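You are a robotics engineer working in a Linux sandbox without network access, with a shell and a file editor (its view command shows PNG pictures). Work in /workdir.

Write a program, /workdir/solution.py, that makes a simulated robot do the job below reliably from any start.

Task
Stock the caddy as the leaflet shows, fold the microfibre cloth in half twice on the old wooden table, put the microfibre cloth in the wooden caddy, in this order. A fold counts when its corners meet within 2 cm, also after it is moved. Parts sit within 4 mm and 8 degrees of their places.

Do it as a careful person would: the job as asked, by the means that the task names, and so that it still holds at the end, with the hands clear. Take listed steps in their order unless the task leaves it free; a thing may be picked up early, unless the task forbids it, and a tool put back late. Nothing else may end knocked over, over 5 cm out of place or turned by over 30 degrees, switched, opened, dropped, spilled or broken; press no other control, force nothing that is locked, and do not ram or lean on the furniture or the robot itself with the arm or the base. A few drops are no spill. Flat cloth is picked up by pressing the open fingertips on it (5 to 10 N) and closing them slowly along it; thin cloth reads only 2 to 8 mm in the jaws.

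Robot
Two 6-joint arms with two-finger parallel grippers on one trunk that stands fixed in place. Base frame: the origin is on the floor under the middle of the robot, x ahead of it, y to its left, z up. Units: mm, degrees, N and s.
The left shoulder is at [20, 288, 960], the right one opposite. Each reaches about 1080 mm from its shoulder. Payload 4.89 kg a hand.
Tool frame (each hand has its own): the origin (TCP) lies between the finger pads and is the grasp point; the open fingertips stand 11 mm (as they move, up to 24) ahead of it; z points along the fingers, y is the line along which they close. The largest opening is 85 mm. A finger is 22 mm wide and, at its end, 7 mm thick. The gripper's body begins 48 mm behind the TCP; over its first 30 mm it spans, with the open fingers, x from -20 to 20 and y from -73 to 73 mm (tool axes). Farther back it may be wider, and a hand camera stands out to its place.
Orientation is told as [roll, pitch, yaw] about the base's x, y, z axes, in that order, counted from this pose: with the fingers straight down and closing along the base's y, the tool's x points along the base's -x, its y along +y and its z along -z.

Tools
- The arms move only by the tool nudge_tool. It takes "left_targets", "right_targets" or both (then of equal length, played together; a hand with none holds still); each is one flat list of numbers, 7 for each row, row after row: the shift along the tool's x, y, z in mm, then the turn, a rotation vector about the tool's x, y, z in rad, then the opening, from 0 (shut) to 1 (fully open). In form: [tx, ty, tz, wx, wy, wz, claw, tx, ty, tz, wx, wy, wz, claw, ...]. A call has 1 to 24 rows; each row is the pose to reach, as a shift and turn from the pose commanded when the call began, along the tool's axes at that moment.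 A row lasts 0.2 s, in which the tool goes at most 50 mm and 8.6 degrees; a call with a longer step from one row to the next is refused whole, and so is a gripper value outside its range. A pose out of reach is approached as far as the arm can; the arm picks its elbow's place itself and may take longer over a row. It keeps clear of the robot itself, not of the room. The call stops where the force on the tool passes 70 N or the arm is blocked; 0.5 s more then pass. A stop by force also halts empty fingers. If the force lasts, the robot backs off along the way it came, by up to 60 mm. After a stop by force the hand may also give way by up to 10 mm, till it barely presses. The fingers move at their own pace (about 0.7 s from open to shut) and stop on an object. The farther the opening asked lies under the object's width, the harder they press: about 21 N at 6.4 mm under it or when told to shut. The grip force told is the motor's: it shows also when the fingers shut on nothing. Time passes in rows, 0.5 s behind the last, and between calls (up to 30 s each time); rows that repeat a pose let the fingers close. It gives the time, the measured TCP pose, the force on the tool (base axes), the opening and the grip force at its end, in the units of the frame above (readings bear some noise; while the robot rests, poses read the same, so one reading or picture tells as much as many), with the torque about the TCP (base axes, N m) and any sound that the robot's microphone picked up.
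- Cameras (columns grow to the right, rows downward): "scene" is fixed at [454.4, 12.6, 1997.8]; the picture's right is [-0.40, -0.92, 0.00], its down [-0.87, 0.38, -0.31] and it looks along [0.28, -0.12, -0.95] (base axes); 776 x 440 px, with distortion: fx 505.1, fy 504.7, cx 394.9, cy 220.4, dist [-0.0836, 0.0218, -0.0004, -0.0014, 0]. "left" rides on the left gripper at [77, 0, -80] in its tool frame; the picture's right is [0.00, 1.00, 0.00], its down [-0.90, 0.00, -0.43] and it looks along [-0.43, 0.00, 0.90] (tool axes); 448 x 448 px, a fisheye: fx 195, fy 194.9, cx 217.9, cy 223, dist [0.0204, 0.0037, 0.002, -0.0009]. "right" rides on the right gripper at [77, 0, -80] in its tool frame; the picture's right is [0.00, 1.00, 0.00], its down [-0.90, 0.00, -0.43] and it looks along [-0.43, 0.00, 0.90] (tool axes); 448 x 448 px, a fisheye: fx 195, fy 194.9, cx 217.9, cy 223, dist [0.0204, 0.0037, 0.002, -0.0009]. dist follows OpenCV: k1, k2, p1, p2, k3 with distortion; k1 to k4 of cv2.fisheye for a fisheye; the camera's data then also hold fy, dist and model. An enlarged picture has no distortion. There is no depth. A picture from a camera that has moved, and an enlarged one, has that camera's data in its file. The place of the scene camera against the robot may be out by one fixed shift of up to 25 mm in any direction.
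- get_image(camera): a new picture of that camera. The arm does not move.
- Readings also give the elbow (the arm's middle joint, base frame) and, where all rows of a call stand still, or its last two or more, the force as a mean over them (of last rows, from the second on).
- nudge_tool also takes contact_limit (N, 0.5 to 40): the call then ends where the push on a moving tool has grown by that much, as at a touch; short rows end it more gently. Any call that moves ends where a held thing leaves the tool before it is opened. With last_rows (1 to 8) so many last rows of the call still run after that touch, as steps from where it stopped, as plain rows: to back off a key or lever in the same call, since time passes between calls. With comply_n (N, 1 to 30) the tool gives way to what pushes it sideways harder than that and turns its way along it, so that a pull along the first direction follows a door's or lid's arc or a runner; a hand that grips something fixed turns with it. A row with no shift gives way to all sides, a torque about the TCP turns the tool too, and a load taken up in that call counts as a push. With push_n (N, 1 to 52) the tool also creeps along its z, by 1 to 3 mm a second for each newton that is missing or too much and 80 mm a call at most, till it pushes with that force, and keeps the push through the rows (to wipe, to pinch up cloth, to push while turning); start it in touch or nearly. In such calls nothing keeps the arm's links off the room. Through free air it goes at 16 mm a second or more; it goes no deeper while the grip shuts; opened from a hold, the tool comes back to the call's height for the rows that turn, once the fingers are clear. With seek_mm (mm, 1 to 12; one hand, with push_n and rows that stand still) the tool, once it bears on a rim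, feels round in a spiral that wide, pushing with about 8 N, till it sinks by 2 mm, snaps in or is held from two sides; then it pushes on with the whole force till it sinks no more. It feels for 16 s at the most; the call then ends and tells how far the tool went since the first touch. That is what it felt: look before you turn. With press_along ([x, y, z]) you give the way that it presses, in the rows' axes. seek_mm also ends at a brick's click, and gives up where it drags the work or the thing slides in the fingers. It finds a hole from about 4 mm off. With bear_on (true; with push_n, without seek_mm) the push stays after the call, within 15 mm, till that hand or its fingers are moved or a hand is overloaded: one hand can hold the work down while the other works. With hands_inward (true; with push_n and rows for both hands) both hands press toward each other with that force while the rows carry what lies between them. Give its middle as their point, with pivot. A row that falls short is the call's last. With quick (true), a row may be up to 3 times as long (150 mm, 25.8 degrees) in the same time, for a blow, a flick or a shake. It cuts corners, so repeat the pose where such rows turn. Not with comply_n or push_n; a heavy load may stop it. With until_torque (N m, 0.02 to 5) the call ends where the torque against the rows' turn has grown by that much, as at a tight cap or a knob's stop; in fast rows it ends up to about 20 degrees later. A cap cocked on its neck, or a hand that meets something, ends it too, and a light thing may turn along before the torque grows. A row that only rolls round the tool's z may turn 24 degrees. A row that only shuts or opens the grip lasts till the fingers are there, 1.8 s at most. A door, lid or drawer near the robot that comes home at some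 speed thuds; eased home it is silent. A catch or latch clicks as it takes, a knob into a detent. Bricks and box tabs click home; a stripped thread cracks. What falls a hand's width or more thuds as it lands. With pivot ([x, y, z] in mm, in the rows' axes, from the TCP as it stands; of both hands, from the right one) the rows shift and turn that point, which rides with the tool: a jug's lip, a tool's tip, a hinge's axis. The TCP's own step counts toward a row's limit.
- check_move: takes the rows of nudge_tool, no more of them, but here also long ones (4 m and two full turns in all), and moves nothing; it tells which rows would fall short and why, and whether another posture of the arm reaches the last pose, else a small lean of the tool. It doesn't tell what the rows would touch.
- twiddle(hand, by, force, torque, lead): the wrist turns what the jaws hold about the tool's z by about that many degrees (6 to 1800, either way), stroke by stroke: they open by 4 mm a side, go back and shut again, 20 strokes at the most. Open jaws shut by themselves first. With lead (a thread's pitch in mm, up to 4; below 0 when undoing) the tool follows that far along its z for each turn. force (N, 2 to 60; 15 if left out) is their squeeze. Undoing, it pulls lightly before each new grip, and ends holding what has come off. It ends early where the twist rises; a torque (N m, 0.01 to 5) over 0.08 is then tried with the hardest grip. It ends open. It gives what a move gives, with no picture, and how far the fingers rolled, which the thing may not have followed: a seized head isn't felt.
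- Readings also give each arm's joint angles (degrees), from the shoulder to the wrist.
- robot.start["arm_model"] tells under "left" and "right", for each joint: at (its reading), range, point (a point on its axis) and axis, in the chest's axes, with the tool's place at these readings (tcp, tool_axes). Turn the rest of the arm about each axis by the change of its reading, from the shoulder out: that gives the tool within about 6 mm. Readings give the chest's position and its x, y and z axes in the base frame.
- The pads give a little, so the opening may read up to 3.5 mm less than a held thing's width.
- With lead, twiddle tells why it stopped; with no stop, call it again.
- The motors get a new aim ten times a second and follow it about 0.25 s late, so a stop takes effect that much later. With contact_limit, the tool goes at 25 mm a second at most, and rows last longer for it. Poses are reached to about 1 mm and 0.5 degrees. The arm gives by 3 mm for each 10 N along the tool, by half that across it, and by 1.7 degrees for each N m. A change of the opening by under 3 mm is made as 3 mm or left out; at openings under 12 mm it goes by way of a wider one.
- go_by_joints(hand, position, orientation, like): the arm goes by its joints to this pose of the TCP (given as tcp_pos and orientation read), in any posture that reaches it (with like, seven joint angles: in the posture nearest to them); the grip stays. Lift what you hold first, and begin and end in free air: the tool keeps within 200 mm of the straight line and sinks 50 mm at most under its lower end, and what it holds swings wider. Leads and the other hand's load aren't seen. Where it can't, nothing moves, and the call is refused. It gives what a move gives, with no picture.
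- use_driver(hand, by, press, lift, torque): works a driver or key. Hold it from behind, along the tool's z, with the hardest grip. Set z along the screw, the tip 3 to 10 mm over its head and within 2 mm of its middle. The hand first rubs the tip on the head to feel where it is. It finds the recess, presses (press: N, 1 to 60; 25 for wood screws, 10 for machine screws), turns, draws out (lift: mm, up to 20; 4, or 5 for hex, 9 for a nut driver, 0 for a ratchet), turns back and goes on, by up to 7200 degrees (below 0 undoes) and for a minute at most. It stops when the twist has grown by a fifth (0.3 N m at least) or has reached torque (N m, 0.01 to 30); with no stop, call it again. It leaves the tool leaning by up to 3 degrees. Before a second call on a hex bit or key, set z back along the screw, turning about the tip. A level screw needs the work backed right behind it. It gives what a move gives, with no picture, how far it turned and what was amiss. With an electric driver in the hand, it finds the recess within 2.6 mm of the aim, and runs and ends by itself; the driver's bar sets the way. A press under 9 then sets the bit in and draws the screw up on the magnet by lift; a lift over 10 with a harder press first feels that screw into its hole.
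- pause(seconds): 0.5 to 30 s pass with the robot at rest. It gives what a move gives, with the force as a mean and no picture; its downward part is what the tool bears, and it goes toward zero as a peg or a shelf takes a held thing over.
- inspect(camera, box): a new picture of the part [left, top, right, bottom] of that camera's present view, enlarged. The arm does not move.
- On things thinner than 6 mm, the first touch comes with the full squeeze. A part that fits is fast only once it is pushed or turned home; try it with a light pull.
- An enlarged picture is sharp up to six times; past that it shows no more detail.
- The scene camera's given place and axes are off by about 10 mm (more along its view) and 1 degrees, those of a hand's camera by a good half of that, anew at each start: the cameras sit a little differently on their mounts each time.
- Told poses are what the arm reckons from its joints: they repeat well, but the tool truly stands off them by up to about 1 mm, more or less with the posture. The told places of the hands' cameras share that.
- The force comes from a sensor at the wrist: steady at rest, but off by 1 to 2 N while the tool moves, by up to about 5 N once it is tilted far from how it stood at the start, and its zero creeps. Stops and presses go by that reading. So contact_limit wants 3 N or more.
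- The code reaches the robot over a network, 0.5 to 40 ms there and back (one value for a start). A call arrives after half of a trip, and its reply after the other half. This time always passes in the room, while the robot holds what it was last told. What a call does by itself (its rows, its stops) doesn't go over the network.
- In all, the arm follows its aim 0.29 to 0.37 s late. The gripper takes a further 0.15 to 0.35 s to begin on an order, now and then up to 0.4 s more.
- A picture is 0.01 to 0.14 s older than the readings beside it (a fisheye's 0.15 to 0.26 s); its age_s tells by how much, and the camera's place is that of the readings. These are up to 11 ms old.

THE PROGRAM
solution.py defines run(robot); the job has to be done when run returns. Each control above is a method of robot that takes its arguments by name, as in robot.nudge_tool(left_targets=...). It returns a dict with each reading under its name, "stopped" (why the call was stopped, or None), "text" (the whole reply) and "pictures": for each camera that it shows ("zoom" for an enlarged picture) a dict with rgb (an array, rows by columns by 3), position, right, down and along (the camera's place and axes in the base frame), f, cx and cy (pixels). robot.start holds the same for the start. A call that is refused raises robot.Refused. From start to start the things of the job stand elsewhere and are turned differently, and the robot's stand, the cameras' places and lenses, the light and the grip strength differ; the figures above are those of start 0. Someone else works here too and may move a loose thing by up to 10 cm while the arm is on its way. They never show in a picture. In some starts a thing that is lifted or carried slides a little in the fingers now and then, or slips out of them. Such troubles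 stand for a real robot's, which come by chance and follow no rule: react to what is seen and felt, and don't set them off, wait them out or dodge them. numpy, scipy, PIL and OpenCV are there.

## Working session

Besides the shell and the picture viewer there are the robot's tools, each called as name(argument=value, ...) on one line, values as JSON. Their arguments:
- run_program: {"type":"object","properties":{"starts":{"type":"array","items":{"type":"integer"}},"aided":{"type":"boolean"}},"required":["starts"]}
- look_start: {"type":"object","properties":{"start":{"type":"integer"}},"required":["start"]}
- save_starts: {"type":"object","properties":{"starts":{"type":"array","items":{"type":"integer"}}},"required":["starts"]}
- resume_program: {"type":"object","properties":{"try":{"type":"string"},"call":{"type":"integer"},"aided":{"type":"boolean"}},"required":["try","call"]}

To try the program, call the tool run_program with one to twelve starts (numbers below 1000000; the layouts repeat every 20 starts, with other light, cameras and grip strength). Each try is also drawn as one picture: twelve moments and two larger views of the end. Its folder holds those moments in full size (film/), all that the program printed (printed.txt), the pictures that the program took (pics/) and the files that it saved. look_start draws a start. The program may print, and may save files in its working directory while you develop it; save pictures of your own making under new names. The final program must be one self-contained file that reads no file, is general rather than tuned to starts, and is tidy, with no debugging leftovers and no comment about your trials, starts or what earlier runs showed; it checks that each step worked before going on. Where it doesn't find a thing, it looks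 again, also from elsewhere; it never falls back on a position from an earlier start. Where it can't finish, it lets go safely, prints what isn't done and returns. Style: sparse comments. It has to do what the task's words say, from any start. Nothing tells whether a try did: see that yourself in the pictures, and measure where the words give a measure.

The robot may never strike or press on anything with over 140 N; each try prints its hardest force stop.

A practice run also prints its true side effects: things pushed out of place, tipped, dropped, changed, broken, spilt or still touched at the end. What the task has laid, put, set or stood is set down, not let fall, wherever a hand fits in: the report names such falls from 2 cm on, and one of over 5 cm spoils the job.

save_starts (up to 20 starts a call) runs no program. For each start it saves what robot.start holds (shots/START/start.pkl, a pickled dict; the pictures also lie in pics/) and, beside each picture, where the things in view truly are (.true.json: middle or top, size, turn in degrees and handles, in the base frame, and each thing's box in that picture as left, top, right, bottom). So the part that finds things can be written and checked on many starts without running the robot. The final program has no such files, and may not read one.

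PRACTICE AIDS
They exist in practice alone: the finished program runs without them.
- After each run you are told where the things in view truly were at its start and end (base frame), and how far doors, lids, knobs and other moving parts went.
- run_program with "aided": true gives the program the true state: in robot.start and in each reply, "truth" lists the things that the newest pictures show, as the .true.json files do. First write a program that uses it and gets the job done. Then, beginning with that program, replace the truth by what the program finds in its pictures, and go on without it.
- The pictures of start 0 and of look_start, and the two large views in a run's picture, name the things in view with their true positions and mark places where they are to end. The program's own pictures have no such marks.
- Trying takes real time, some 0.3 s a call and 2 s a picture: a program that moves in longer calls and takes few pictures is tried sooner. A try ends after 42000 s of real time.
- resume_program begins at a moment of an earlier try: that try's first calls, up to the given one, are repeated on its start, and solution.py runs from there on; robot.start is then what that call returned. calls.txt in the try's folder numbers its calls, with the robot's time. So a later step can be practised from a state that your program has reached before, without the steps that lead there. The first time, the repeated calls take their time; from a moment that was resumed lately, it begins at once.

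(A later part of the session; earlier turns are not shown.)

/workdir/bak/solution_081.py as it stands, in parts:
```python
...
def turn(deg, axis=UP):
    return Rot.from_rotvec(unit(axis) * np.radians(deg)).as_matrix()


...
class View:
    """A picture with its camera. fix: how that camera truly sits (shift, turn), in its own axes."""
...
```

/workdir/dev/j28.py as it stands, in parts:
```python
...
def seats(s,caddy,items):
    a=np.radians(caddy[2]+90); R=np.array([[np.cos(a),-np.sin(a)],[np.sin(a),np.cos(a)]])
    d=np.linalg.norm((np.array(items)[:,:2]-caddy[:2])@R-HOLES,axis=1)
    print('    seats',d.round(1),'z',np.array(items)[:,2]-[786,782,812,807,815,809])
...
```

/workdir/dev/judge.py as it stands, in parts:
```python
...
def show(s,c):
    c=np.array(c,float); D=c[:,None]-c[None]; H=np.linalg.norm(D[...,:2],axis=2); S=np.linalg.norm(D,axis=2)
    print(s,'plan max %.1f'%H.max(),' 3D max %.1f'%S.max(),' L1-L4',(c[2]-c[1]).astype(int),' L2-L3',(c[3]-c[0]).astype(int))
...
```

run_program(starts=[752,753,754,755,756,757,758,759,760,761,762,763])

```text
start 752: the program ran to its end; ended at 490 s after 221 calls; force stops 0; side effects: none; picture: runs/082_start752/film.png
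truly, at the start (base frame, mm): wooden caddy middle [648.0, -145.0, 765.0], turned -90.0 degrees; orange screw jar middle [537.0, -318.0, 780.0], turned -95.0 degrees; green grease tub middle [591.0, -390.0, 776.0], turned 84.0 degrees; blue cleaner can middle [769.0, -321.0, 806.0], turned -95.0 degrees; yellow oil bottle middle [852.0, -385.0, 801.0], turned 54.0 degrees; small black torch middle [915.0, -261.0, 809.0], turned 33.0 degrees; red round brush middle [648.0, -358.0, 803.0], turned -96.0 degrees; microfibre cloth middle [662.0, 219.0, 753.0], its own corners [[458.0, 340.0, 754.0], [541.0, 27.0, 753.0], [854.0, 102.0, 754.0], [772.0, 415.0, 753.0]], 100% lying open; old wooden table top [840.0, 200.0, 750.0], turned -90.0 degrees; wooden caddy top [593.0, -145.0, 756.0], turned -90.0 degrees; leaflet middle [995.0, 37.0, 883.0], turned -85.0 degrees
truly, at the end (base frame, mm): wooden caddy middle [648.0, -145.0, 765.0], turned -90.0 degrees; orange screw jar middle [767.0, -202.0, 786.0], turned -93.0 degrees; green grease tub middle [771.0, -87.0, 782.0], turned 87.0 degrees; blue cleaner can middle [724.0, -146.0, 812.0], turned -95.0 degrees; yellow oil bottle middle [717.0, -221.0, 807.0], turned 9.0 degrees; small black torch middle [785.0, -145.0, 815.0], turned 18.0 degrees; red round brush middle [717.0, -68.0, 809.0], turned -156.0 degrees; microfibre cloth middle [596.0, -137.0, 768.0], its own corners [[509.0, -212.0, 768.0], [521.0, -215.0, 777.0], [520.0, -218.0, 759.0], [516.0, -214.0, 764.0]], 27% lying open; old wooden table top [840.0, 200.0, 750.0], turned -90.0 degrees; wooden caddy top [593.0, -145.0, 756.0], turned -90.0 degrees; vice jaw middle [440.0, 680.0, 820.0], slid to 0.0 (shut 0.0, open 80.0); leaflet middle [995.0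, 37.0, 883.0], turned -85.0 degrees; tumbler middle [750.0, 550.0, 796.0], turned -90.0 degrees
truly, parts that move: vice jaw slides from 0 (shut) to 80 (open) mm: 0 at the start, 0 to 0 on the way, 0 at the end; vice screw bar turns from 0 (shut) to 200 (open) degrees: 0 at the start, 0 to 0 on the way, 0 at the end
Done: the caddy is stocked, and the cloth lies in it, folded twice.

start 753: the program ran to its end; ended at 496 s after 214 calls; force stops 0; side effects: none; picture: runs/082_start753/film.png
truly, at the start (base frame, mm): wooden caddy middle [654.0, -130.0, 765.0], turned -90.0 degrees; orange screw jar middle [509.0, -343.0, 780.0], turned 2.0 degrees; green grease tub middle [760.0, -347.0, 776.0], turned 58.0 degrees; blue cleaner can middle [664.0, -294.0, 806.0], turned 161.0 degrees; yellow oil bottle middle [577.0, -340.0, 801.0], turned -41.0 degrees; small black torch middle [908.0, -299.0, 809.0], turned -162.0 degrees; red round brush middle [679.0, -383.0, 803.0], turned -102.0 degrees; microfibre cloth middle [670.0, 184.0, 753.0], its own corners [[496.0, 345.0, 754.0], [510.0, 22.0, 753.0], [833.0, 29.0, 754.0], [819.0, 352.0, 753.0]], 100% lying open; old wooden table top [840.0, 200.0, 750.0], turned -90.0 degrees; wooden caddy top [600.0, -130.0, 756.0], turned -90.0 degrees
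truly, at the end (base frame, mm): wooden caddy middle [654.0, -129.0, 765.0], turned -90.0 degrees; orange screw jar middle [774.0, -186.0, 786.0], turned 1.0 degrees; green grease tub middle [775.0, -71.0, 782.0], turned 58.0 degrees; blue cleaner can middle [730.0, -130.0, 812.0], turned 176.0 degrees; yellow oil bottle middle [723.0, -205.0, 807.0], turned -79.0 degrees; small black torch middle [791.0, -127.0, 815.0], turned -163.0 degrees; red round brush middle [722.0, -52.0, 809.0], turned -178.0 degrees; microfibre cloth middle [600.0, -123.0, 768.0], its own corners [[516.0, -201.0, 770.0], [527.0, -206.0, 777.0], [523.0, -204.0, 759.0], [521.0, -198.0, 764.0]], 27% lying open; old wooden table top [840.0, 200.0, 750.0], turned -90.0 degrees; wooden caddy top [600.0, -130.0, 756.0], turned -90.0 degrees; vice jaw middle [440.0, 680.0, 820.0], slid to 0.0 (shut 0.0, open 80.0); vice screw bar middle [365.0, 680.0, 796.0], turned to 0.0 degrees (shut 0.0, open 200.0); tumbler middle [750.0, 550.0, 796.0], turned -90.0 degrees
truly, parts that move: vice jaw slides from 0 (shut) to 80 (open) mm: 0 at the start, 0 to 0 on the way, 0 at the end; vice screw bar turns from 0 (shut) to 200 (open) degrees: 0 at the start, 0 to 0 on the way, 0 at the end
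Done: the caddy is stocked, and the cloth lies in it, folded twice.

start 754: the program ran to its end; ended at 477 s after 204 calls; force stops 0; side effects: none; picture: runs/082_start754/film.png
truly, at the start (base frame, mm): wooden caddy middle [731.0, -183.0, 765.0], turned -88.0 degrees; orange screw jar middle [677.0, -357.0, 780.0], turned 96.0 degrees; green grease tub middle [588.0, -339.0, 776.0], turned -100.0 degrees; blue cleaner can middle [584.0, -440.0, 806.0], turned -61.0 degrees; yellow oil bottle middle [835.0, -401.0, 801.0], turned -178.0 degrees; small black torch middle [1026.0, -310.0, 809.0], turned 103.0 degrees; red round brush middle [744.0, -370.0, 803.0], turned -79.0 degrees; microfibre cloth middle [796.0, 116.0, 753.0], its own corners [[600.0, 249.0, 754.0], [663.0, -68.0, 753.0], [981.0, -12.0, 754.0], [918.0, 305.0, 753.0]], 100% lying open; old wooden table top [940.0, 150.0, 750.0], turned -90.0 degrees; wooden caddy top [677.0, -185.0, 756.0], turned -88.0 degrees
truly, at the end (base frame, mm): wooden caddy middle [731.0, -183.0, 765.0], turned -88.0 degrees; orange screw jar middle [854.0, -235.0, 786.0], turned 96.0 degrees; green grease tub middle [850.0, -121.0, 782.0], turned -99.0 degrees; blue cleaner can middle [808.0, -180.0, 812.0], turned -60.0 degrees; yellow oil bottle middle [803.0, -256.0, 807.0], turned 174.0 degrees; small black torch middle [870.0, -177.0, 815.0], turned 110.0 degrees; red round brush middle [797.0, -104.0, 809.0], turned -141.0 degrees; microfibre cloth middle [673.0, -180.0, 768.0], its own corners [[592.0, -261.0, 769.0], [604.0, -266.0, 777.0], [599.0, -262.0, 759.0], [598.0, -258.0, 765.0]], 27% lying open; old wooden table top [940.0, 150.0, 750.0], turned -90.0 degrees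; wooden caddy top [677.0, -185.0, 756.0], turned -88.0 degrees; vice jaw middle [540.0, 630.0, 820.0], slid to 0.0 (shut 0.0, open 80.0); vice screw bar middle [465.0, 630.0, 796.0], turned to 0.0 degrees (shut 0.0, open 200.0)
truly, parts that move: vice jaw slides from 0 (shut) to 80 (open) mm: 0 at the start, 0 to 0 on the way, 0 at the end; vice screw bar turns from 0 (shut) to 200 (open) degrees: 0 at the start, 0 to 0 on the way, 0 at the end
Done: the caddy is stocked, and the cloth lies in it, folded twice.

start 755: the program ran to its end; ended at 451 s after 202 calls; force stops 0; side effects: none; picture: runs/082_start755/film.png
truly, at the start (base frame, mm): wooden caddy middle [641.0, -94.0, 765.0], turned -90.0 degrees; orange screw jar middle [717.0, -315.0, 780.0], turned -166.0 degrees; green grease tub middle [551.0, -256.0, 776.0], turned -145.0 degrees; blue cleaner can middle [724.0, -241.0, 806.0], turned -87.0 degrees; yellow oil bottle middle [836.0, -147.0, 801.0], turned -111.0 degrees; small black torch middle [908.0, -272.0, 809.0], turned 143.0 degrees; red round brush middle [641.0, -284.0, 803.0], turned -82.0 degrees; microfibre cloth middle [658.0, 258.0, 753.0], its own corners [[447.0, 364.0, 754.0], [550.0, 58.0, 753.0], [858.0, 155.0, 754.0], [755.0, 462.0, 753.0]], 100% lying open; old wooden table top [840.0, 250.0, 750.0], turned -90.0 degrees; wooden caddy top [587.0, -94.0, 756.0], turned -90.0 degrees
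truly, at the end (base frame, mm): wooden caddy middle [641.0, -94.0, 765.0], turned -90.0 degrees; orange screw jar middle [761.0, -151.0, 786.0], turned -144.0 degrees; green grease tub middle [762.0, -35.0, 782.0], turned -145.0 degrees; blue cleaner can middle [717.0, -94.0, 812.0], turned -87.0 degrees; yellow oil bottle middle [710.0, -170.0, 807.0], turned 137.0 degrees; small black torch middle [778.0, -93.0, 815.0], turned 143.0 degrees; red round brush middle [709.0, -18.0, 809.0], turned -158.0 degrees; microfibre cloth middle [588.0, -89.0, 768.0], its own corners [[505.0, -169.0, 769.0], [516.0, -170.0, 777.0], [512.0, -167.0, 759.0], [509.0, -166.0, 764.0]], 27% lying open; old wooden table top [840.0, 250.0, 750.0], turned -90.0 degrees; wooden caddy top [587.0, -94.0, 756.0], turned -90.0 degrees; vice jaw middle [440.0, 730.0, 820.0], slid to 0.0 (shut 0.0, open 80.0); vice screw bar middle [365.0, 730.0, 796.0], turned to 0.0 degrees (shut 0.0, open 200.0)
truly, parts that move: vice jaw slides from 0 (shut) to 80 (open) mm: 0 at the start, 0 to 0 on the way, 0 at the end; vice screw bar turns from 0 (shut) to 200 (open) degrees: 0 at the start, 0 to 0 on the way, 0 at the end
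Done: the caddy is stocked, and the cloth lies in it, folded twice.

start 756: the program ran to its end; ended at 455 s after 208 calls; force stops 0; side effects: none; picture: runs/082_start756/film.png
truly, at the start (base frame, mm): wooden caddy middle [661.0, -150.0, 765.0], turned -94.0 degrees; orange screw jar middle [581.0, -357.0, 780.0], turned 7.0 degrees; green grease tub middle [903.0, -285.0, 776.0], turned -139.0 degrees; blue cleaner can middle [691.0, -308.0, 806.0], turned -76.0 degrees; yellow oil bottle middle [719.0, -369.0, 801.0], turned 156.0 degrees; small black torch middle [779.0, -333.0, 809.0], turned 12.0 degrees; red round brush middle [584.0, -294.0, 803.0], turned -80.0 degrees; microfibre cloth middle [663.0, 172.0, 753.0], its own corners [[496.0, 340.0, 754.0], [497.0, 16.0, 753.0], [820.0, 11.0, 754.0], [819.0, 335.0, 753.0]], 100% lying open; old wooden table top [840.0, 200.0, 750.0], turned -90.0 degrees; wooden caddy top [607.0, -146.0, 756.0], turned -94.0 degrees
truly, at the end (base frame, mm): wooden caddy middle [661.0, -150.0, 765.0], turned -94.0 degrees; orange screw jar middle [778.0, -217.0, 786.0], turned 7.0 degrees; green grease tub middle [788.0, -101.0, 782.0], turned -139.0 degrees; blue cleaner can middle [737.0, -156.0, 812.0], turned -68.0 degrees; yellow oil bottle middle [725.0, -232.0, 807.0], turned 118.0 degrees; small black torch middle [798.0, -159.0, 815.0], turned 10.0 degrees; red round brush middle [735.0, -79.0, 809.0], turned -155.0 degrees; microfibre cloth middle [607.0, -140.0, 768.0], its own corners [[517.0, -216.0, 767.0], [527.0, -216.0, 777.0], [530.0, -215.0, 759.0], [522.0, -209.0, 763.0]], 26% lying open; old wooden table top [840.0, 200.0, 750.0], turned -90.0 degrees; wooden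 caddy top [607.0, -146.0, 756.0], turned -94.0 degrees; vice jaw middle [440.0, 680.0, 820.0], slid to 0.0 (shut 0.0, open 80.0); vice screw bar middle [365.0, 680.0, 796.0], turned to 0.0 degrees (shut 0.0, open 200.0); tumbler middle [750.0, 550.0, 796.0], turned -90.0 degrees
truly, parts that move: vice jaw slides from 0 (shut) to 80 (open) mm: 0 at the start, 0 to 0 on the way, 0 at the end; vice screw bar turns from 0 (shut) to 200 (open) degrees: 0 at the start, 0 to 0 on the way, 0 at the end
Done: the caddy is stocked, and the cloth lies in it, folded twice.

start 757: the program ran to its end; ended at 475 s after 208 calls; force stops 0; side effects: none; picture: runs/082_start757/film.png
truly, at the start (base frame, mm): wooden caddy middle [696.0, -102.0, 765.0], turned -90.0 degrees; orange screw jar middle [554.0, -321.0, 780.0], turned 178.0 degrees; green grease tub middle [634.0, -286.0, 776.0], turned -100.0 degrees; blue cleaner can middle [1018.0, -168.0, 806.0], turned 13.0 degrees; yellow oil bottle middle [787.0, -295.0, 801.0], turned 60.0 degrees; small black torch middle [860.0, -284.0, 809.0], turned -162.0 degrees; red round brush middle [735.0, -269.0, 803.0], turned -85.0 degrees; microfibre cloth middle [752.0, 223.0, 753.0], its own corners [[584.0, 390.0, 754.0], [587.0, 66.0, 753.0], [910.0, 63.0, 753.0], [907.0, 386.0, 753.0]], 100% lying open; old wooden table top [890.0, 250.0, 750.0], turned -90.0 degrees; wooden caddy top [641.0, -102.0, 756.0], turned -90.0 degrees; leaflet middle [1023.0, 98.0, 883.0], turned -93.0 degrees
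truly, at the end (base frame, mm): wooden caddy middle [696.0, -102.0, 765.0], turned -90.0 degrees; orange screw jar middle [815.0, -160.0, 786.0], turned 178.0 degrees; green grease tub middle [817.0, -44.0, 782.0], turned -100.0 degrees; blue cleaner can middle [771.0, -102.0, 812.0], turned 37.0 degrees; yellow oil bottle middle [764.0, -178.0, 807.0], turned 97.0 degrees; small black torch middle [833.0, -102.0, 815.0], turned -162.0 degrees; red round brush middle [764.0, -27.0, 809.0], turned -160.0 degrees; microfibre cloth middle [643.0, -98.0, 768.0], its own corners [[559.0, -179.0, 768.0], [570.0, -180.0, 777.0], [569.0, -178.0, 759.0], [564.0, -174.0, 764.0]], 27% lying open; old wooden table top [890.0, 250.0, 750.0], turned -90.0 degrees; wooden caddy top [641.0, -102.0, 756.0], turned -90.0 degrees; vice jaw middle [490.0, 730.0, 820.0], slid to 0.0 (shut 0.0, open 80.0); vice screw bar middle [415.0, 730.0, 796.0], turned to 0.0 degrees (shut 0.0, open 200.0); leaflet middle [1023.0, 98.0, 883.0], turned -93.0 degrees
truly, parts that move: vice jaw slides from 0 (shut) to 80 (open) mm: 0 at the start, 0 to 0 on the way, 0 at the end; vice screw bar turns from 0 (shut) to 200 (open) degrees: 0 at the start, 0 to 0 on the way, 0 at the end
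Done: the caddy is stocked, and the cloth lies in it, folded twice.

start 758: the program ran to its end; ended at 478 s after 213 calls; force stops 0; side effects: none; picture: runs/082_start758/film.png
truly, at the start (base frame, mm): wooden caddy middle [766.0, -142.0, 765.0], turned -88.0 degrees; orange screw jar middle [538.0, -321.0, 780.0], turned -173.0 degrees; green grease tub middle [761.0, -297.0, 776.0], turned 175.0 degrees; blue cleaner can middle [684.0, -302.0, 806.0], turned -44.0 degrees; yellow oil bottle middle [833.0, -322.0, 801.0], turned 116.0 degrees; small black torch middle [552.0, -220.0, 809.0], turned 62.0 degrees; red round brush middle [649.0, -360.0, 803.0], turned -91.0 degrees; microfibre cloth middle [731.0, 149.0, 753.0], its own corners [[551.0, 303.0, 754.0], [577.0, -19.0, 753.0], [900.0, 0.0, 754.0], [874.0, 323.0, 753.0]], 100% lying open; old wooden table top [890.0, 200.0, 750.0], turned -90.0 degrees; wooden caddy top [711.0, -144.0, 756.0], turned -88.0 degrees
truly, at the end (base frame, mm): wooden caddy middle [766.0, -142.0, 765.0], turned -88.0 degrees; orange screw jar middle [888.0, -195.0, 786.0], turned -172.0 degrees; green grease tub middle [885.0, -81.0, 782.0], turned 123.0 degrees; blue cleaner can middle [842.0, -139.0, 812.0], turned -44.0 degrees; yellow oil bottle middle [838.0, -215.0, 807.0], turned -116.0 degrees; small black torch middle [903.0, -136.0, 815.0], turned 55.0 degrees; red round brush middle [832.0, -63.0, 809.0], turned -159.0 degrees; microfibre cloth middle [715.0, -138.0, 768.0], its own corners [[631.0, -217.0, 768.0], [644.0, -220.0, 777.0], [641.0, -219.0, 759.0], [638.0, -217.0, 764.0]], 27% lying open; old wooden table top [890.0, 200.0, 750.0], turned -90.0 degrees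; wooden caddy top [711.0, -144.0, 756.0], turned -88.0 degrees; vice jaw middle [490.0, 680.0, 820.0], slid to 0.0 (shut 0.0, open 80.0); vice screw bar middle [415.0, 680.0, 796.0], turned to 0.0 degrees (shut 0.0, open 200.0); leaflet middle [1091.0, 32.0, 883.0], turned -97.0 degrees
truly, parts that move: vice jaw slides from 0 (shut) to 80 (open) mm: 0 at the start, 0 to 0 on the way, 0 at the end; vice screw bar turns from 0 (shut) to 200 (open) degrees: 0 at the start, 0 to 0 on the way, 0 at the end
Done: the caddy is stocked, and the cloth lies in it, folded twice.

start 759: the program ran to its end; ended at 526 s after 221 calls; force stops 0; side effects: none; picture: runs/082_start759/film.png
truly, at the start (base frame, mm): wooden caddy middle [762.0, -96.0, 765.0], turned -91.0 degrees; orange screw jar middle [629.0, -278.0, 780.0], turned -50.0 degrees; green grease tub middle [830.0, -306.0, 776.0], turned -79.0 degrees; blue cleaner can middle [987.0, -277.0, 806.0], turned 95.0 degrees; yellow oil bottle middle [896.0, -319.0, 801.0], turned -89.0 degrees; small black torch middle [913.0, -247.0, 809.0], turned -14.0 degrees; red round brush middle [756.0, -322.0, 803.0], turned -90.0 degrees; microfibre cloth middle [772.0, 272.0, 753.0], its own corners [[642.0, 469.0, 754.0], [579.0, 152.0, 753.0], [895.0, 83.0, 754.0], [958.0, 400.0, 753.0]], 100% lying open; old wooden table top [940.0, 250.0, 750.0], turned -90.0 degrees; wooden caddy top [707.0, -95.0, 756.0], turned -91.0 degrees
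truly, at the end (base frame, mm): wooden caddy middle [761.0, -95.0, 765.0], turned -91.0 degrees; orange screw jar middle [880.0, -155.0, 786.0], turned -64.0 degrees; green grease tub middle [886.0, -40.0, 782.0], turned -77.0 degrees; blue cleaner can middle [838.0, -96.0, 812.0], turned 97.0 degrees; yellow oil bottle middle [828.0, -173.0, 807.0], turned -172.0 degrees; small black torch middle [900.0, -97.0, 815.0], turned -22.0 degrees; red round brush middle [832.0, -20.0, 809.0], turned -166.0 degrees; microfibre cloth middle [705.0, -89.0, 768.0], its own corners [[617.0, -165.0, 765.0], [626.0, -170.0, 776.0], [636.0, -174.0, 759.0], [626.0, -160.0, 763.0]], 27% lying open; old wooden table top [940.0, 250.0, 750.0], turned -90.0 degrees; wooden caddy top [707.0, -94.0, 756.0], turned -91.0 degrees; vice jaw middle [540.0, 730.0, 820.0], slid to 0.0 (shut 0.0, open 80.0); vice screw bar middle [465.0, 730.0, 796.0], turned to 0.0 degrees (shut 0.0, open 200.0); leaflet middle [1104.0, 36.0, 883.0], turned -76.0 degrees
truly, parts that move: vice jaw slides from 0 (shut) to 80 (open) mm: 0 at the start, 0 to 0 on the way, 0 at the end; vice screw bar turns from 0 (shut) to 200 (open) degrees: 0 at the start, 0 to 0 on the way, 0 at the end
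Done: the caddy is stocked, and the cloth lies in it, folded twice.

start 760: the program ran to its end; ended at 784 s after 295 calls; force stops 0; side effects: none; picture: runs/082_start760/film.png
truly, at the start (base frame, mm): wooden caddy middle [730.0, -178.0, 765.0], turned -90.0 degrees; orange screw jar middle [574.0, -337.0, 780.0], turned 13.0 degrees; green grease tub middle [591.0, -418.0, 776.0], turned -176.0 degrees; blue cleaner can middle [662.0, -322.0, 806.0], turned -71.0 degrees; yellow oil bottle middle [955.0, -360.0, 801.0], turned -166.0 degrees; small black torch middle [817.0, -436.0, 809.0], turned 41.0 degrees; red round brush middle [727.0, -393.0, 803.0], turned -77.0 degrees; microfibre cloth middle [700.0, 125.0, 753.0], its own corners [[553.0, 310.0, 754.0], [519.0, -11.0, 753.0], [839.0, -53.0, 754.0], [874.0, 269.0, 753.0]], 100% lying open; old wooden table top [890.0, 150.0, 750.0], turned -90.0 degrees; wooden caddy top [676.0, -177.0, 756.0], turned -90.0 degrees
truly, at the end (base frame, mm): wooden caddy middle [730.0, -178.0, 765.0], turned -90.0 degrees; orange screw jar middle [850.0, -236.0, 786.0], turned 12.0 degrees; green grease tub middle [853.0, -121.0, 782.0], turned -81.0 degrees; blue cleaner can middle [807.0, -179.0, 812.0], turned -70.0 degrees; yellow oil bottle middle [798.0, -255.0, 807.0], turned -71.0 degrees; small black torch middle [868.0, -178.0, 815.0], turned 41.0 degrees; red round brush middle [799.0, -102.0, 809.0], turned -151.0 degrees; microfibre cloth middle [673.0, -170.0, 768.0], its own corners [[584.0, -244.0, 767.0], [594.0, -248.0, 777.0], [599.0, -251.0, 759.0], [590.0, -239.0, 763.0]], 27% lying open; old wooden table top [890.0, 150.0, 750.0], turned -90.0 degrees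; wooden caddy top [676.0, -177.0, 756.0], turned -90.0 degrees; vice jaw middle [490.0, 630.0, 820.0], slid to 0.0 (shut 0.0, open 80.0); vice screw bar middle [415.0, 630.0, 796.0], turned to 0.0 degrees (shut 0.0, open 200.0)
truly, parts that move: vice jaw slides from 0 (shut) to 80 (open) mm: 0 at the start, 0 to 0 on the way, 0 at the end; vice screw bar turns from 0 (shut) to 200 (open) degrees: 0 at the start, 0 to 0 on the way, 0 at the end
Done: the caddy is stocked, and the cloth lies in it, folded twice.

start 761: the program ran to its end; ended at 474 s after 205 calls; force stops 0; side effects: none; picture: runs/082_start761/film.png
truly, at the start (base frame, mm): wooden caddy middle [698.0, -45.0, 765.0], turned -90.0 degrees; orange screw jar middle [534.0, -260.0, 780.0], turned -48.0 degrees; green grease tub middle [734.0, -195.0, 776.0], turned 138.0 degrees; blue cleaner can middle [920.0, -193.0, 806.0], turned 117.0 degrees; yellow oil bottle middle [842.0, -247.0, 801.0], turned -49.0 degrees; small black torch middle [916.0, -115.0, 809.0], turned 91.0 degrees; red round brush middle [605.0, -225.0, 803.0], turned -70.0 degrees; microfibre cloth middle [760.0, 253.0, 753.0], its own corners [[575.0, 400.0, 754.0], [613.0, 79.0, 753.0], [934.0, 111.0, 754.0], [896.0, 432.0, 753.0]], 100% lying open; old wooden table top [890.0, 300.0, 750.0], turned -90.0 degrees; wooden caddy top [643.0, -45.0, 756.0], turned -90.0 degrees; leaflet middle [1098.0, 178.0, 883.0], turned -100.0 degrees
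truly, at the end (base frame, mm): wooden caddy middle [698.0, -45.0, 765.0], turned -90.0 degrees; orange screw jar middle [818.0, -104.0, 786.0], turned -49.0 degrees; green grease tub middle [821.0, 12.0, 782.0], turned 138.0 degrees; blue cleaner can middle [774.0, -46.0, 812.0], turned 132.0 degrees; yellow oil bottle middle [766.0, -122.0, 807.0], turned -86.0 degrees; small black torch middle [836.0, -44.0, 815.0], turned 83.0 degrees; red round brush middle [766.0, 30.0, 809.0], turned -150.0 degrees; microfibre cloth middle [645.0, -40.0, 768.0], its own corners [[559.0, -120.0, 767.0], [569.0, -119.0, 777.0], [572.0, -119.0, 759.0], [566.0, -115.0, 763.0]], 26% lying open; old wooden table top [890.0, 300.0, 750.0], turned -90.0 degrees; wooden caddy top [643.0, -45.0, 756.0], turned -90.0 degrees; vice jaw middle [490.0, 780.0, 820.0], slid to 0.0 (shut 0.0, open 80.0); vice screw bar middle [415.0, 780.0, 796.0], turned to 0.0 degrees (shut 0.0, open 200.0)
truly, parts that move: vice jaw slides from 0 (shut) to 80 (open) mm: 0 at the start, 0 to 0 on the way, 0 at the end; vice screw bar turns from 0 (shut) to 200 (open) degrees: 0 at the start, 0 to 0 on the way, 0 at the end
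Done: the caddy is stocked, and the cloth lies in it, folded twice.

start 762: the program ran to its end; ended at 539 s after 235 calls; force stops 0; side effects: none; picture: runs/082_start762/film.png
truly, at the start (base frame, mm): wooden caddy middle [631.0, -246.0, 765.0], turned -91.0 degrees; orange screw jar middle [488.0, -463.0, 780.0], turned 3.0 degrees; green grease tub middle [612.0, -403.0, 776.0], turned -89.0 degrees; blue cleaner can middle [855.0, -442.0, 806.0], turned 109.0 degrees; yellow oil bottle middle [487.0, -387.0, 801.0], turned 18.0 degrees; small black torch middle [702.0, -410.0, 809.0], turned 39.0 degrees; red round brush middle [553.0, -384.0, 803.0], turned -89.0 degrees; microfibre cloth middle [661.0, 97.0, 753.0], its own corners [[479.0, 249.0, 754.0], [510.0, -73.0, 753.0], [832.0, -49.0, 754.0], [801.0, 273.0, 753.0]], 100% lying open; old wooden table top [840.0, 100.0, 750.0], turned -90.0 degrees; wooden caddy top [576.0, -245.0, 756.0], turned -91.0 degrees
truly, at the end (base frame, mm): wooden caddy middle [630.0, -246.0, 765.0], turned -91.0 degrees; orange screw jar middle [748.0, -305.0, 786.0], turned -5.0 degrees; green grease tub middle [752.0, -191.0, 782.0], turned -90.0 degrees; blue cleaner can middle [705.0, -248.0, 812.0], turned 109.0 degrees; yellow oil bottle middle [696.0, -323.0, 807.0], turned -87.0 degrees; small black torch middle [768.0, -247.0, 815.0], turned 3.0 degrees; red round brush middle [700.0, -172.0, 809.0], turned -179.0 degrees; microfibre cloth middle [578.0, -238.0, 768.0], its own corners [[492.0, -312.0, 769.0], [509.0, -321.0, 777.0], [501.0, -319.0, 759.0], [499.0, -311.0, 765.0]], 28% lying open; old wooden table top [840.0, 100.0, 750.0], turned -90.0 degrees; wooden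 caddy top [575.0, -245.0, 756.0], turned -91.0 degrees; vice jaw middle [440.0, 580.0, 820.0], slid to 0.0 (shut 0.0, open 80.0); vice screw bar middle [365.0, 580.0, 796.0], turned to 0.0 degrees (shut 0.0, open 200.0); leaflet middle [1005.0, -156.0, 883.0], turned -101.0 degrees
truly, parts that move: vice jaw slides from 0 (shut) to 80 (open) mm: 0 at the start, 0 to 0 on the way, 0 at the end; vice screw bar turns from 0 (shut) to 200 (open) degrees: 0 at the start, 0 to 0 on the way, 0 at the end
Done: the caddy is stocked, and the cloth lies in it, folded twice.

start 763: the program ran to its end; ended at 488 s after 213 calls; force stops 0; side effects: none; picture: runs/082_start763/film.png
truly, at the start (base frame, mm): wooden caddy middle [668.0, -184.0, 765.0], turned -92.0 degrees; orange screw jar middle [842.0, -378.0, 780.0], turned -126.0 degrees; green grease tub middle [531.0, -407.0, 776.0], turned -71.0 degrees; blue cleaner can middle [654.0, -363.0, 806.0], turned -85.0 degrees; yellow oil bottle middle [725.0, -339.0, 801.0], turned 103.0 degrees; small black torch middle [462.0, -405.0, 809.0], turned -10.0 degrees; red round brush middle [686.0, -415.0, 803.0], turned -128.0 degrees; microfibre cloth middle [697.0, 112.0, 753.0], its own corners [[503.0, 248.0, 754.0], [561.0, -70.0, 753.0], [879.0, -19.0, 754.0], [822.0, 299.0, 753.0]], 100% lying open; old wooden table top [840.0, 150.0, 750.0], turned -90.0 degrees; wooden caddy top [614.0, -182.0, 756.0], turned -92.0 degrees
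truly, at the end (base frame, mm): wooden caddy middle [667.0, -183.0, 765.0], turned -93.0 degrees; orange screw jar middle [785.0, -246.0, 786.0], turned -126.0 degrees; green grease tub middle [793.0, -132.0, 782.0], turned -76.0 degrees; blue cleaner can middle [744.0, -187.0, 812.0], turned -85.0 degrees; yellow oil bottle middle [732.0, -262.0, 807.0], turned 16.0 degrees; small black torch middle [805.0, -189.0, 815.0], turned -7.0 degrees; red round brush middle [740.0, -110.0, 809.0], turned 157.0 degrees; microfibre cloth middle [616.0, -174.0, 768.0], its own corners [[526.0, -248.0, 767.0], [537.0, -250.0, 777.0], [539.0, -252.0, 759.0], [532.0, -244.0, 763.0]], 27% lying open; old wooden table top [840.0, 150.0, 750.0], turned -90.0 degrees; wooden caddy top [613.0, -181.0, 756.0], turned -93.0 degrees; vice jaw middle [440.0, 630.0, 820.0], slid to 0.0 (shut 0.0, open 80.0); vice screw bar middle [365.0, 630.0, 796.0], turned to 0.0 degrees (shut 0.0, open 200.0); leaflet middle [1000.0, -1.0, 883.0], turned -100.0 degrees; tumbler middle [750.0, 500.0, 796.0], turned -90.0 degrees
truly, parts that move: vice jaw slides from 0 (shut) to 80 (open) mm: 0 at the start, 0 to 0 on the way, 0 at the end; vice screw bar turns from 0 (shut) to 200 (open) degrees: 0 at the start, 0 to 0 on the way, 0 at the end
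Done: the caddy is stocked, and the cloth lies in it, folded twice.
```

```bash
cd /workdir; cmp solution.py bak/solution_081.py && echo same; cat > dev/j82.py <<'E'
import numpy as np
exec(open('/workdir/dev/j28.py').read().split("\nR={")[0])
R={752:([648,-145,-90],[[767,-202,786],[771,-87,782],[724,-146,812],[717,-221,807],[785,-145,815],[717,-68,809]],[[509,-212,768],[521,-215,777],[520,-218,759],[516,-214,764]]),
753:([654,-129,-90],[[774,-186,786],[775,-71,782],[730,-130,812],[723,-205,807],[791,-127,815],[722,-52,809]],[[516,-201,770],[527,-206,777],[523,-204,759],[521,-198,764]]),
754:([731,-183,-88],[[854,-235,786],[850,-121,782],[808,-180,812],[803,-256,807],[870,-177,815],[797,-104,809]],[[592,-261,769],[604,-266,777],[599,-262,759],[598,-258,765]]),
755:([641,-94,-90],[[761,-151,786],[762,-35,782],[717,-94,812],[710,-170,807],[778,-93,815],[709,-18,809]],[[505,-169,769],[516,-170,777],[512,-167,759],[509,-166,764]]),
756:([661,-150,-94],[[778,-217,786],[788,-101,782],[737,-156,812],[725,-232,807],[798,-159,815],[735,-79,809]],[[517,-216,767],[527,-216,777],[530,-215,759],[522,-209,763]]),
757:([696,-102,-90],[[815,-160,786],[817,-44,782],[771,-102,812],[764,-178,807],[833,-102,815],[764,-27,809]],[[559,-179,768],[570,-180,777],[569,-178,759],[564,-174,764]]),
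758:([766,-142,-88],[[888,-195,786],[885,-81,782],[842,-139,812],[838,-215,807],[903,-136,815],[832,-63,809]],[[631,-217,768],[644,-220,777],[641,-219,759],[638,-217,764]]),
759:([761,-95,-91],[[880,-155,786],[886,-40,782],[838,-96,812],[828,-173,807],[900,-97,815],[832,-20,809]],[[617,-165,765],[626,-170,776],[636,-174,759],[626,-160,763]]),
760:([730,-178,-90],[[850,-236,786],[853,-121,782],[807,-179,812],[798,-255,807],[868,-178,815],[799,-102,809]],[[584,-244,767],[594,-248,777],[599,-251,759],[590,-239,763]]),
761:([698,-45,-90],[[818,-104,786],[821,12,782],[774,-46,812],[766,-122,807],[836,-44,815],[766,30,809]],[[559,-120,767],[569,-119,777],[572,-119,759],[566,-115,763]]),
762:([630,-246,-91],[[748,-305,786],[752,-191,782],[705,-248,812],[696,-323,807],[768,-247,815],[700,-172,809]],[[492,-312,769],[509,-321,777],[501,-319,759],[499,-311,765]]),
763:([667,-183,-93],[[785,-246,786],[793,-132,782],[744,-187,812],[732,-262,807],[805,-189,815],[740,-110,809]],[[526,-248,767],[537,-250,777],[539,-252,759],[532,-244,763]])}
for s,(c,i,k) in R.items(): show(s,k); seats(s,np.array(c,float),i)
E
python dev/j82.py; cat dev/judge.py | head -20 | cut -c1-200
```

```text
same
752 plan max 12.5  3D max 18.3  L1-L4 [ -1  -3 -18]  L2-L3 [ 7 -2 -4]
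    seats [1.4 1.  1.  0.  1.4 1. ] z [0 0 0 0 0 0]
753 plan max 12.1  3D max 18.5  L1-L4 [ -4   2 -18]  L2-L3 [ 5  3 -6]
    seats [1.  1.  1.  0.  1.4 1.4] z [0 0 0 0 0 0]
754 plan max 13.0  3D max 19.1  L1-L4 [ -5   4 -18]  L2-L3 [ 6  3 -4]
    seats [2.1 0.9 1.1 0.7 1.1 0.7] z [0 0 0 0 0 0]
755 plan max 11.0  3D max 18.7  L1-L4 [ -4   3 -18]  L2-L3 [ 4  3 -5]
    seats [1.  1.4 0.  0.  1.  1. ] z [0 0 0 0 0 0]
756 plan max 13.0  3D max 18.3  L1-L4 [  3   1 -18]  L2-L3 [ 5  7 -4]
    seats [1.5 1.3 0.7 1.5 0.8 0.1] z [0 0 0 0 0 0]
757 plan max 11.0  3D max 18.1  L1-L4 [ -1   2 -18]  L2-L3 [ 5  5 -4]
    seats [1.  1.  1.  1.  1.4 1.4] z [0 0 0 0 0 0]
758 plan max 13.3  3D max 18.3  L1-L4 [ -3   1 -18]  L2-L3 [ 7  0 -4]
    seats [0.8 1.5 0.4 0.7 0.9 0.7] z [0 0 0 0 0 0]
759 plan max 21.0  3D max 21.9  L1-L4 [ 10  -4 -17]  L2-L3 [ 9  5 -2]
    seats [0.1 2.2 1.1 1.  1.2 0.7] z [0 0 0 0 0 0]
760 plan max 16.6  3D max 18.9  L1-L4 [  5  -3 -18]  L2-L3 [ 6  5 -4]
    seats [0.  1.4 1.4 1.4 1.  0. ] z [0 0 0 0 0 0]
761 plan max 13.0  3D max 18.2  L1-L4 [  3   0 -18]  L2-L3 [ 7  5 -4]
    seats [1.  1.4 1.  1.4 0.  1.4] z [0 0 0 0 0 0]
762 plan max 19.2  3D max 20.8  L1-L4 [ -8   2 -18]  L2-L3 [ 7  1 -4]
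    seats [1.5 1.3 1.2 1.7 0.4 0.8] z [0 0 0 0 0 0]
763 plan max 13.6  3D max 18.2  L1-L4 [  2  -2 -18]  L2-L3 [ 6  4 -4]
    seats [1.7 1.3 1.1 0.5 0.3 0.7] z [0 0 0 0 0 0]
"""Corner distances from pasted end corners."""
import numpy as np
def show(s,c):
    c=np.array(c,float); D=c[:,None]-c[None]; H=np.linalg.norm(D[...,:2],axis=2); S=np.linalg.norm(D,axis=2)
    print(s,'plan max %.1f'%H.max(),' 3D max %.1f'%S.max(),' L1-L4',(c[2]-c[1]).astype(int),' L2-L3',(c[3]-c[0]).astype(int))
R={300:[[587,-248,768],[596,-252,777],[598,-252,759],[594,-244,764]],
301:[[557,-121,769],[564,-122,776],[568,-132,759],[564,-121,764]],
302:[[491,-315,768],[501,-316,777],[505,-327,759],[498,-318,764]],
303:[[529,-255,768],[537,-257,776],[525,-243,759],[537,-249,764]],
304:[[553,-211,769],[562,-211,777],[560,-218,759],[558,-214,765]],
305:[[539,-217,769],[549,-217,777],[549,-226,759],[546,-221,764]],
306:[[587,-267,766],[595,-268,776],[605,-270,759],[594,-259,763]],
307:[[613,-212,767],[625,-211,777],[616,-203,759],[626,-210,764]],
308:[[549,-115,768],[559,-119,776],[559,-117,759],[553,-107,764]],
309:[[489,-232,769],[499,-232,777],[496,-236,759],[494,-232,764]],
314:[[594,-267,768],[606,-266,777],[604,-265,759],[600,-263,764]],
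319:[[618,-170,766],[627,-168,776],[632,-170,759],[628,-167,764]]}
if __name__=='__main__':
    for s,c in R.items(): show(s,c)
```

View /workdir/runs/082_start760/film.png

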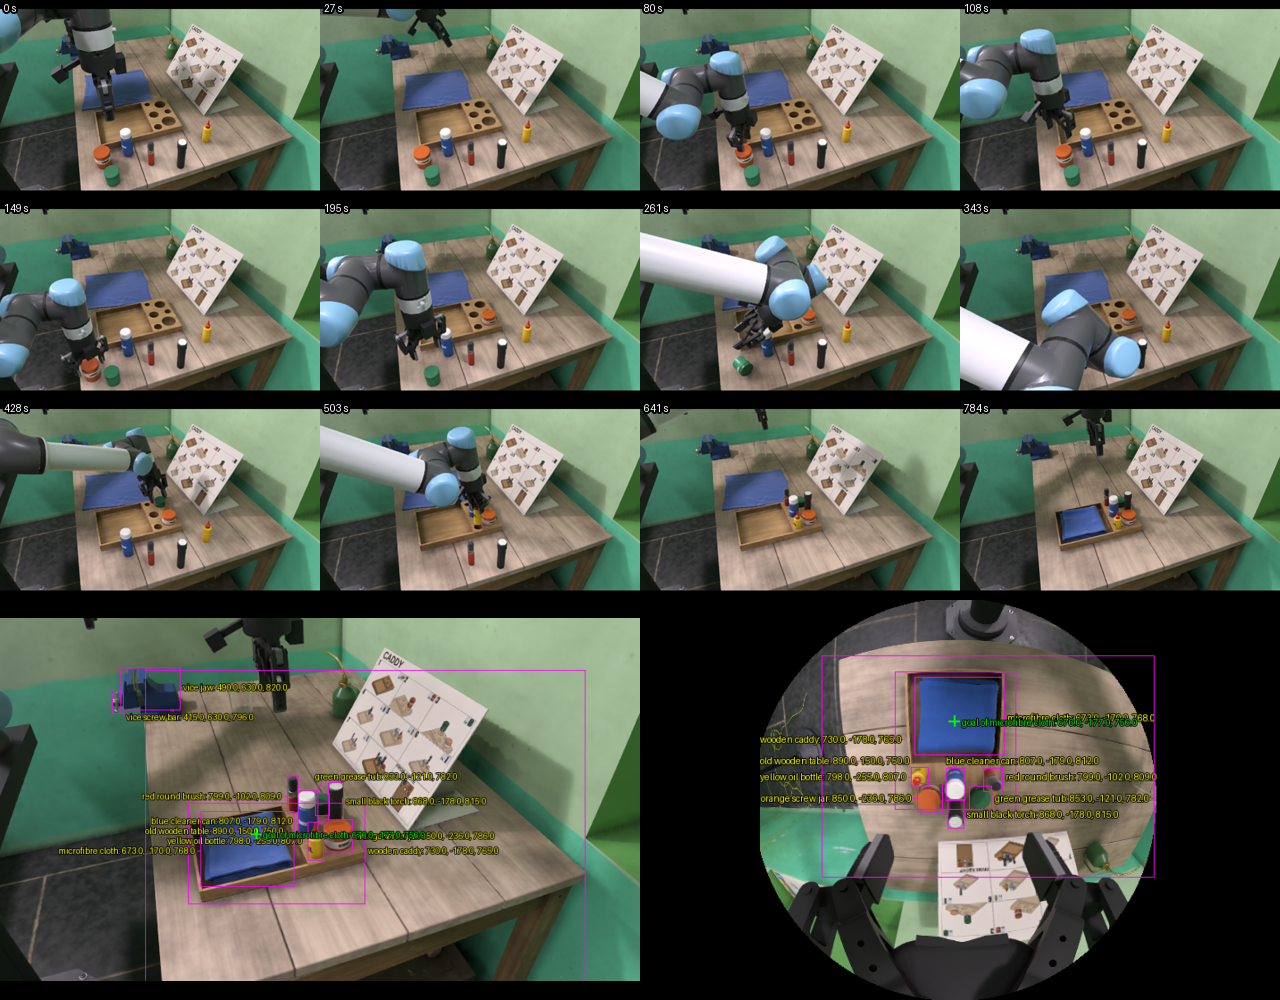

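```bash
cd /workdir; cat > dev/t_corner.py <<'E'
import re,glob,json,numpy as np,io,contextlib,sys,cv2,pickle
sys.path.insert(0,'/workdir/bak')
from solution_081 import *
np.set_printoptions(precision=1,suppress=True,linewidth=170)
def load(f):
    d=json.load(open(f)); d['rgb']=cv2.imread(f[:-5]+'.png')[...,::-1]; return View(d,np.zeros(6))
D=[]
for f in sorted(glob.glob('/workdir/dev/j[6-9][0-9].py')):
    n=int(re.findall(r'j(\d+)',f)[0]); g={'__name__':'x'}
    if n<61: continue
    with contextlib.redirect_stdout(io.StringIO()): exec(open(f).read(),g)
    for s,(c,i,k) in g['R'].items():
        k=(np.array(k,float)-[c[0],c[1],0])@turn(c[2]+90)
        D.append(dict(n=n,s=s,k=k))
K=np.array([d['k'] for d in D])
if __name__=='__main__':
    print(len(K))
    for a in range(4):
        for b in range(a+1,4):
            d=K[:,a]-K[:,b]; h=np.linalg.norm(d[:,:2],axis=1); s=np.linalg.norm(d,axis=1)
            print(a,b,'mean',d.mean(0),'sd',d.std(0),'corr xy %.2f'%np.corrcoef(d[:,0],d[:,1])[0,1],'plan',np.sort(h)[-4:],'3D',np.sort(s)[-4:])
    X=(K-K.mean(1,keepdims=True))[:,:,:2].reshape(len(K),8); u,s,vt=np.linalg.svd(X-X.mean(0),full_matrices=False)
    for i in range(5): print('mode',i,vt[i]*s[i]/np.sqrt(len(K)))
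E
python dev/t_corner.py; for r in 759 762; do ls runs/082_start$r/pics | grep png | tail -13 | tr '\n' ' '; echo; done
```

```text
91
0 1 mean [-11.6   1.6  -9.2] sd [1.6 3.2 1. ] corr xy 0.02 plan [15.3 16.1 17.  19.2] 3D [17.7 18.5 19.3 20.8]
0 2 mean [-11.9   0.8   8.5] sd [3.2 4.3 1.2] corr xy -0.00 plan [17.5 17.7 20.2 21. ] 3D [19.  19.2 21.8 21.9]
0 3 mean [-7.  -2.4  3.8] sd [2.1 3.2 1. ] corr xy -0.23 plan [11.4 12.  12.  12.6] 3D [12.  12.1 12.4 13. ]
1 2 mean [-0.4 -0.9 17.8] sd [3.8 2.5 0.4] corr xy -0.17 plan [ 8.6  8.9  9.2 10.8] 3D [19.8 19.9 20.1 20.1]
1 3 mean [ 4.6 -4.  13. ] sd [2.4 4.5 0.6] corr xy 0.01 plan [13.5 13.6 14.1 14.3] 3D [18.9 19.3 19.3 19.5]
2 3 mean [ 5.  -3.2 -4.7] sd [2.3 4.8 0.6] corr xy -0.49 plan [15.6 16.3 16.4 17.2] 3D [16.1 16.6 16.7 17.7]
mode 0 [-0.  -1.   0.7  1.5 -1.   2.1  0.3 -2.6]
mode 1 [-0.8 -1.3 -1.4  0.4  1.8  0.8  0.4  0.2]
mode 2 [-0.6  1.1 -0.4  0.9  0.5 -1.   0.5 -1. ]
mode 3 [-0.6  0.4  0.1 -0.8 -0.   0.5  0.6 -0.1]
mode 4 [-0.4  0.1  0.5 -0.   0.4  0.  -0.6 -0.1]
184_right.png 189_right.png 202_right.png 208_right.png 213_zoom.png 226_right.png 232_right.png 237_zoom.png 240_right.png 244_right.png 246_right.png 249_right.png 255_right.png 
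204_right.png 210_right.png 215_zoom.png 228_right.png 234_right.png 243_right.png 248_right.png 253_zoom.png 256_right.png 260_right.png 262_right.png 265_right.png 271_right.png 
```

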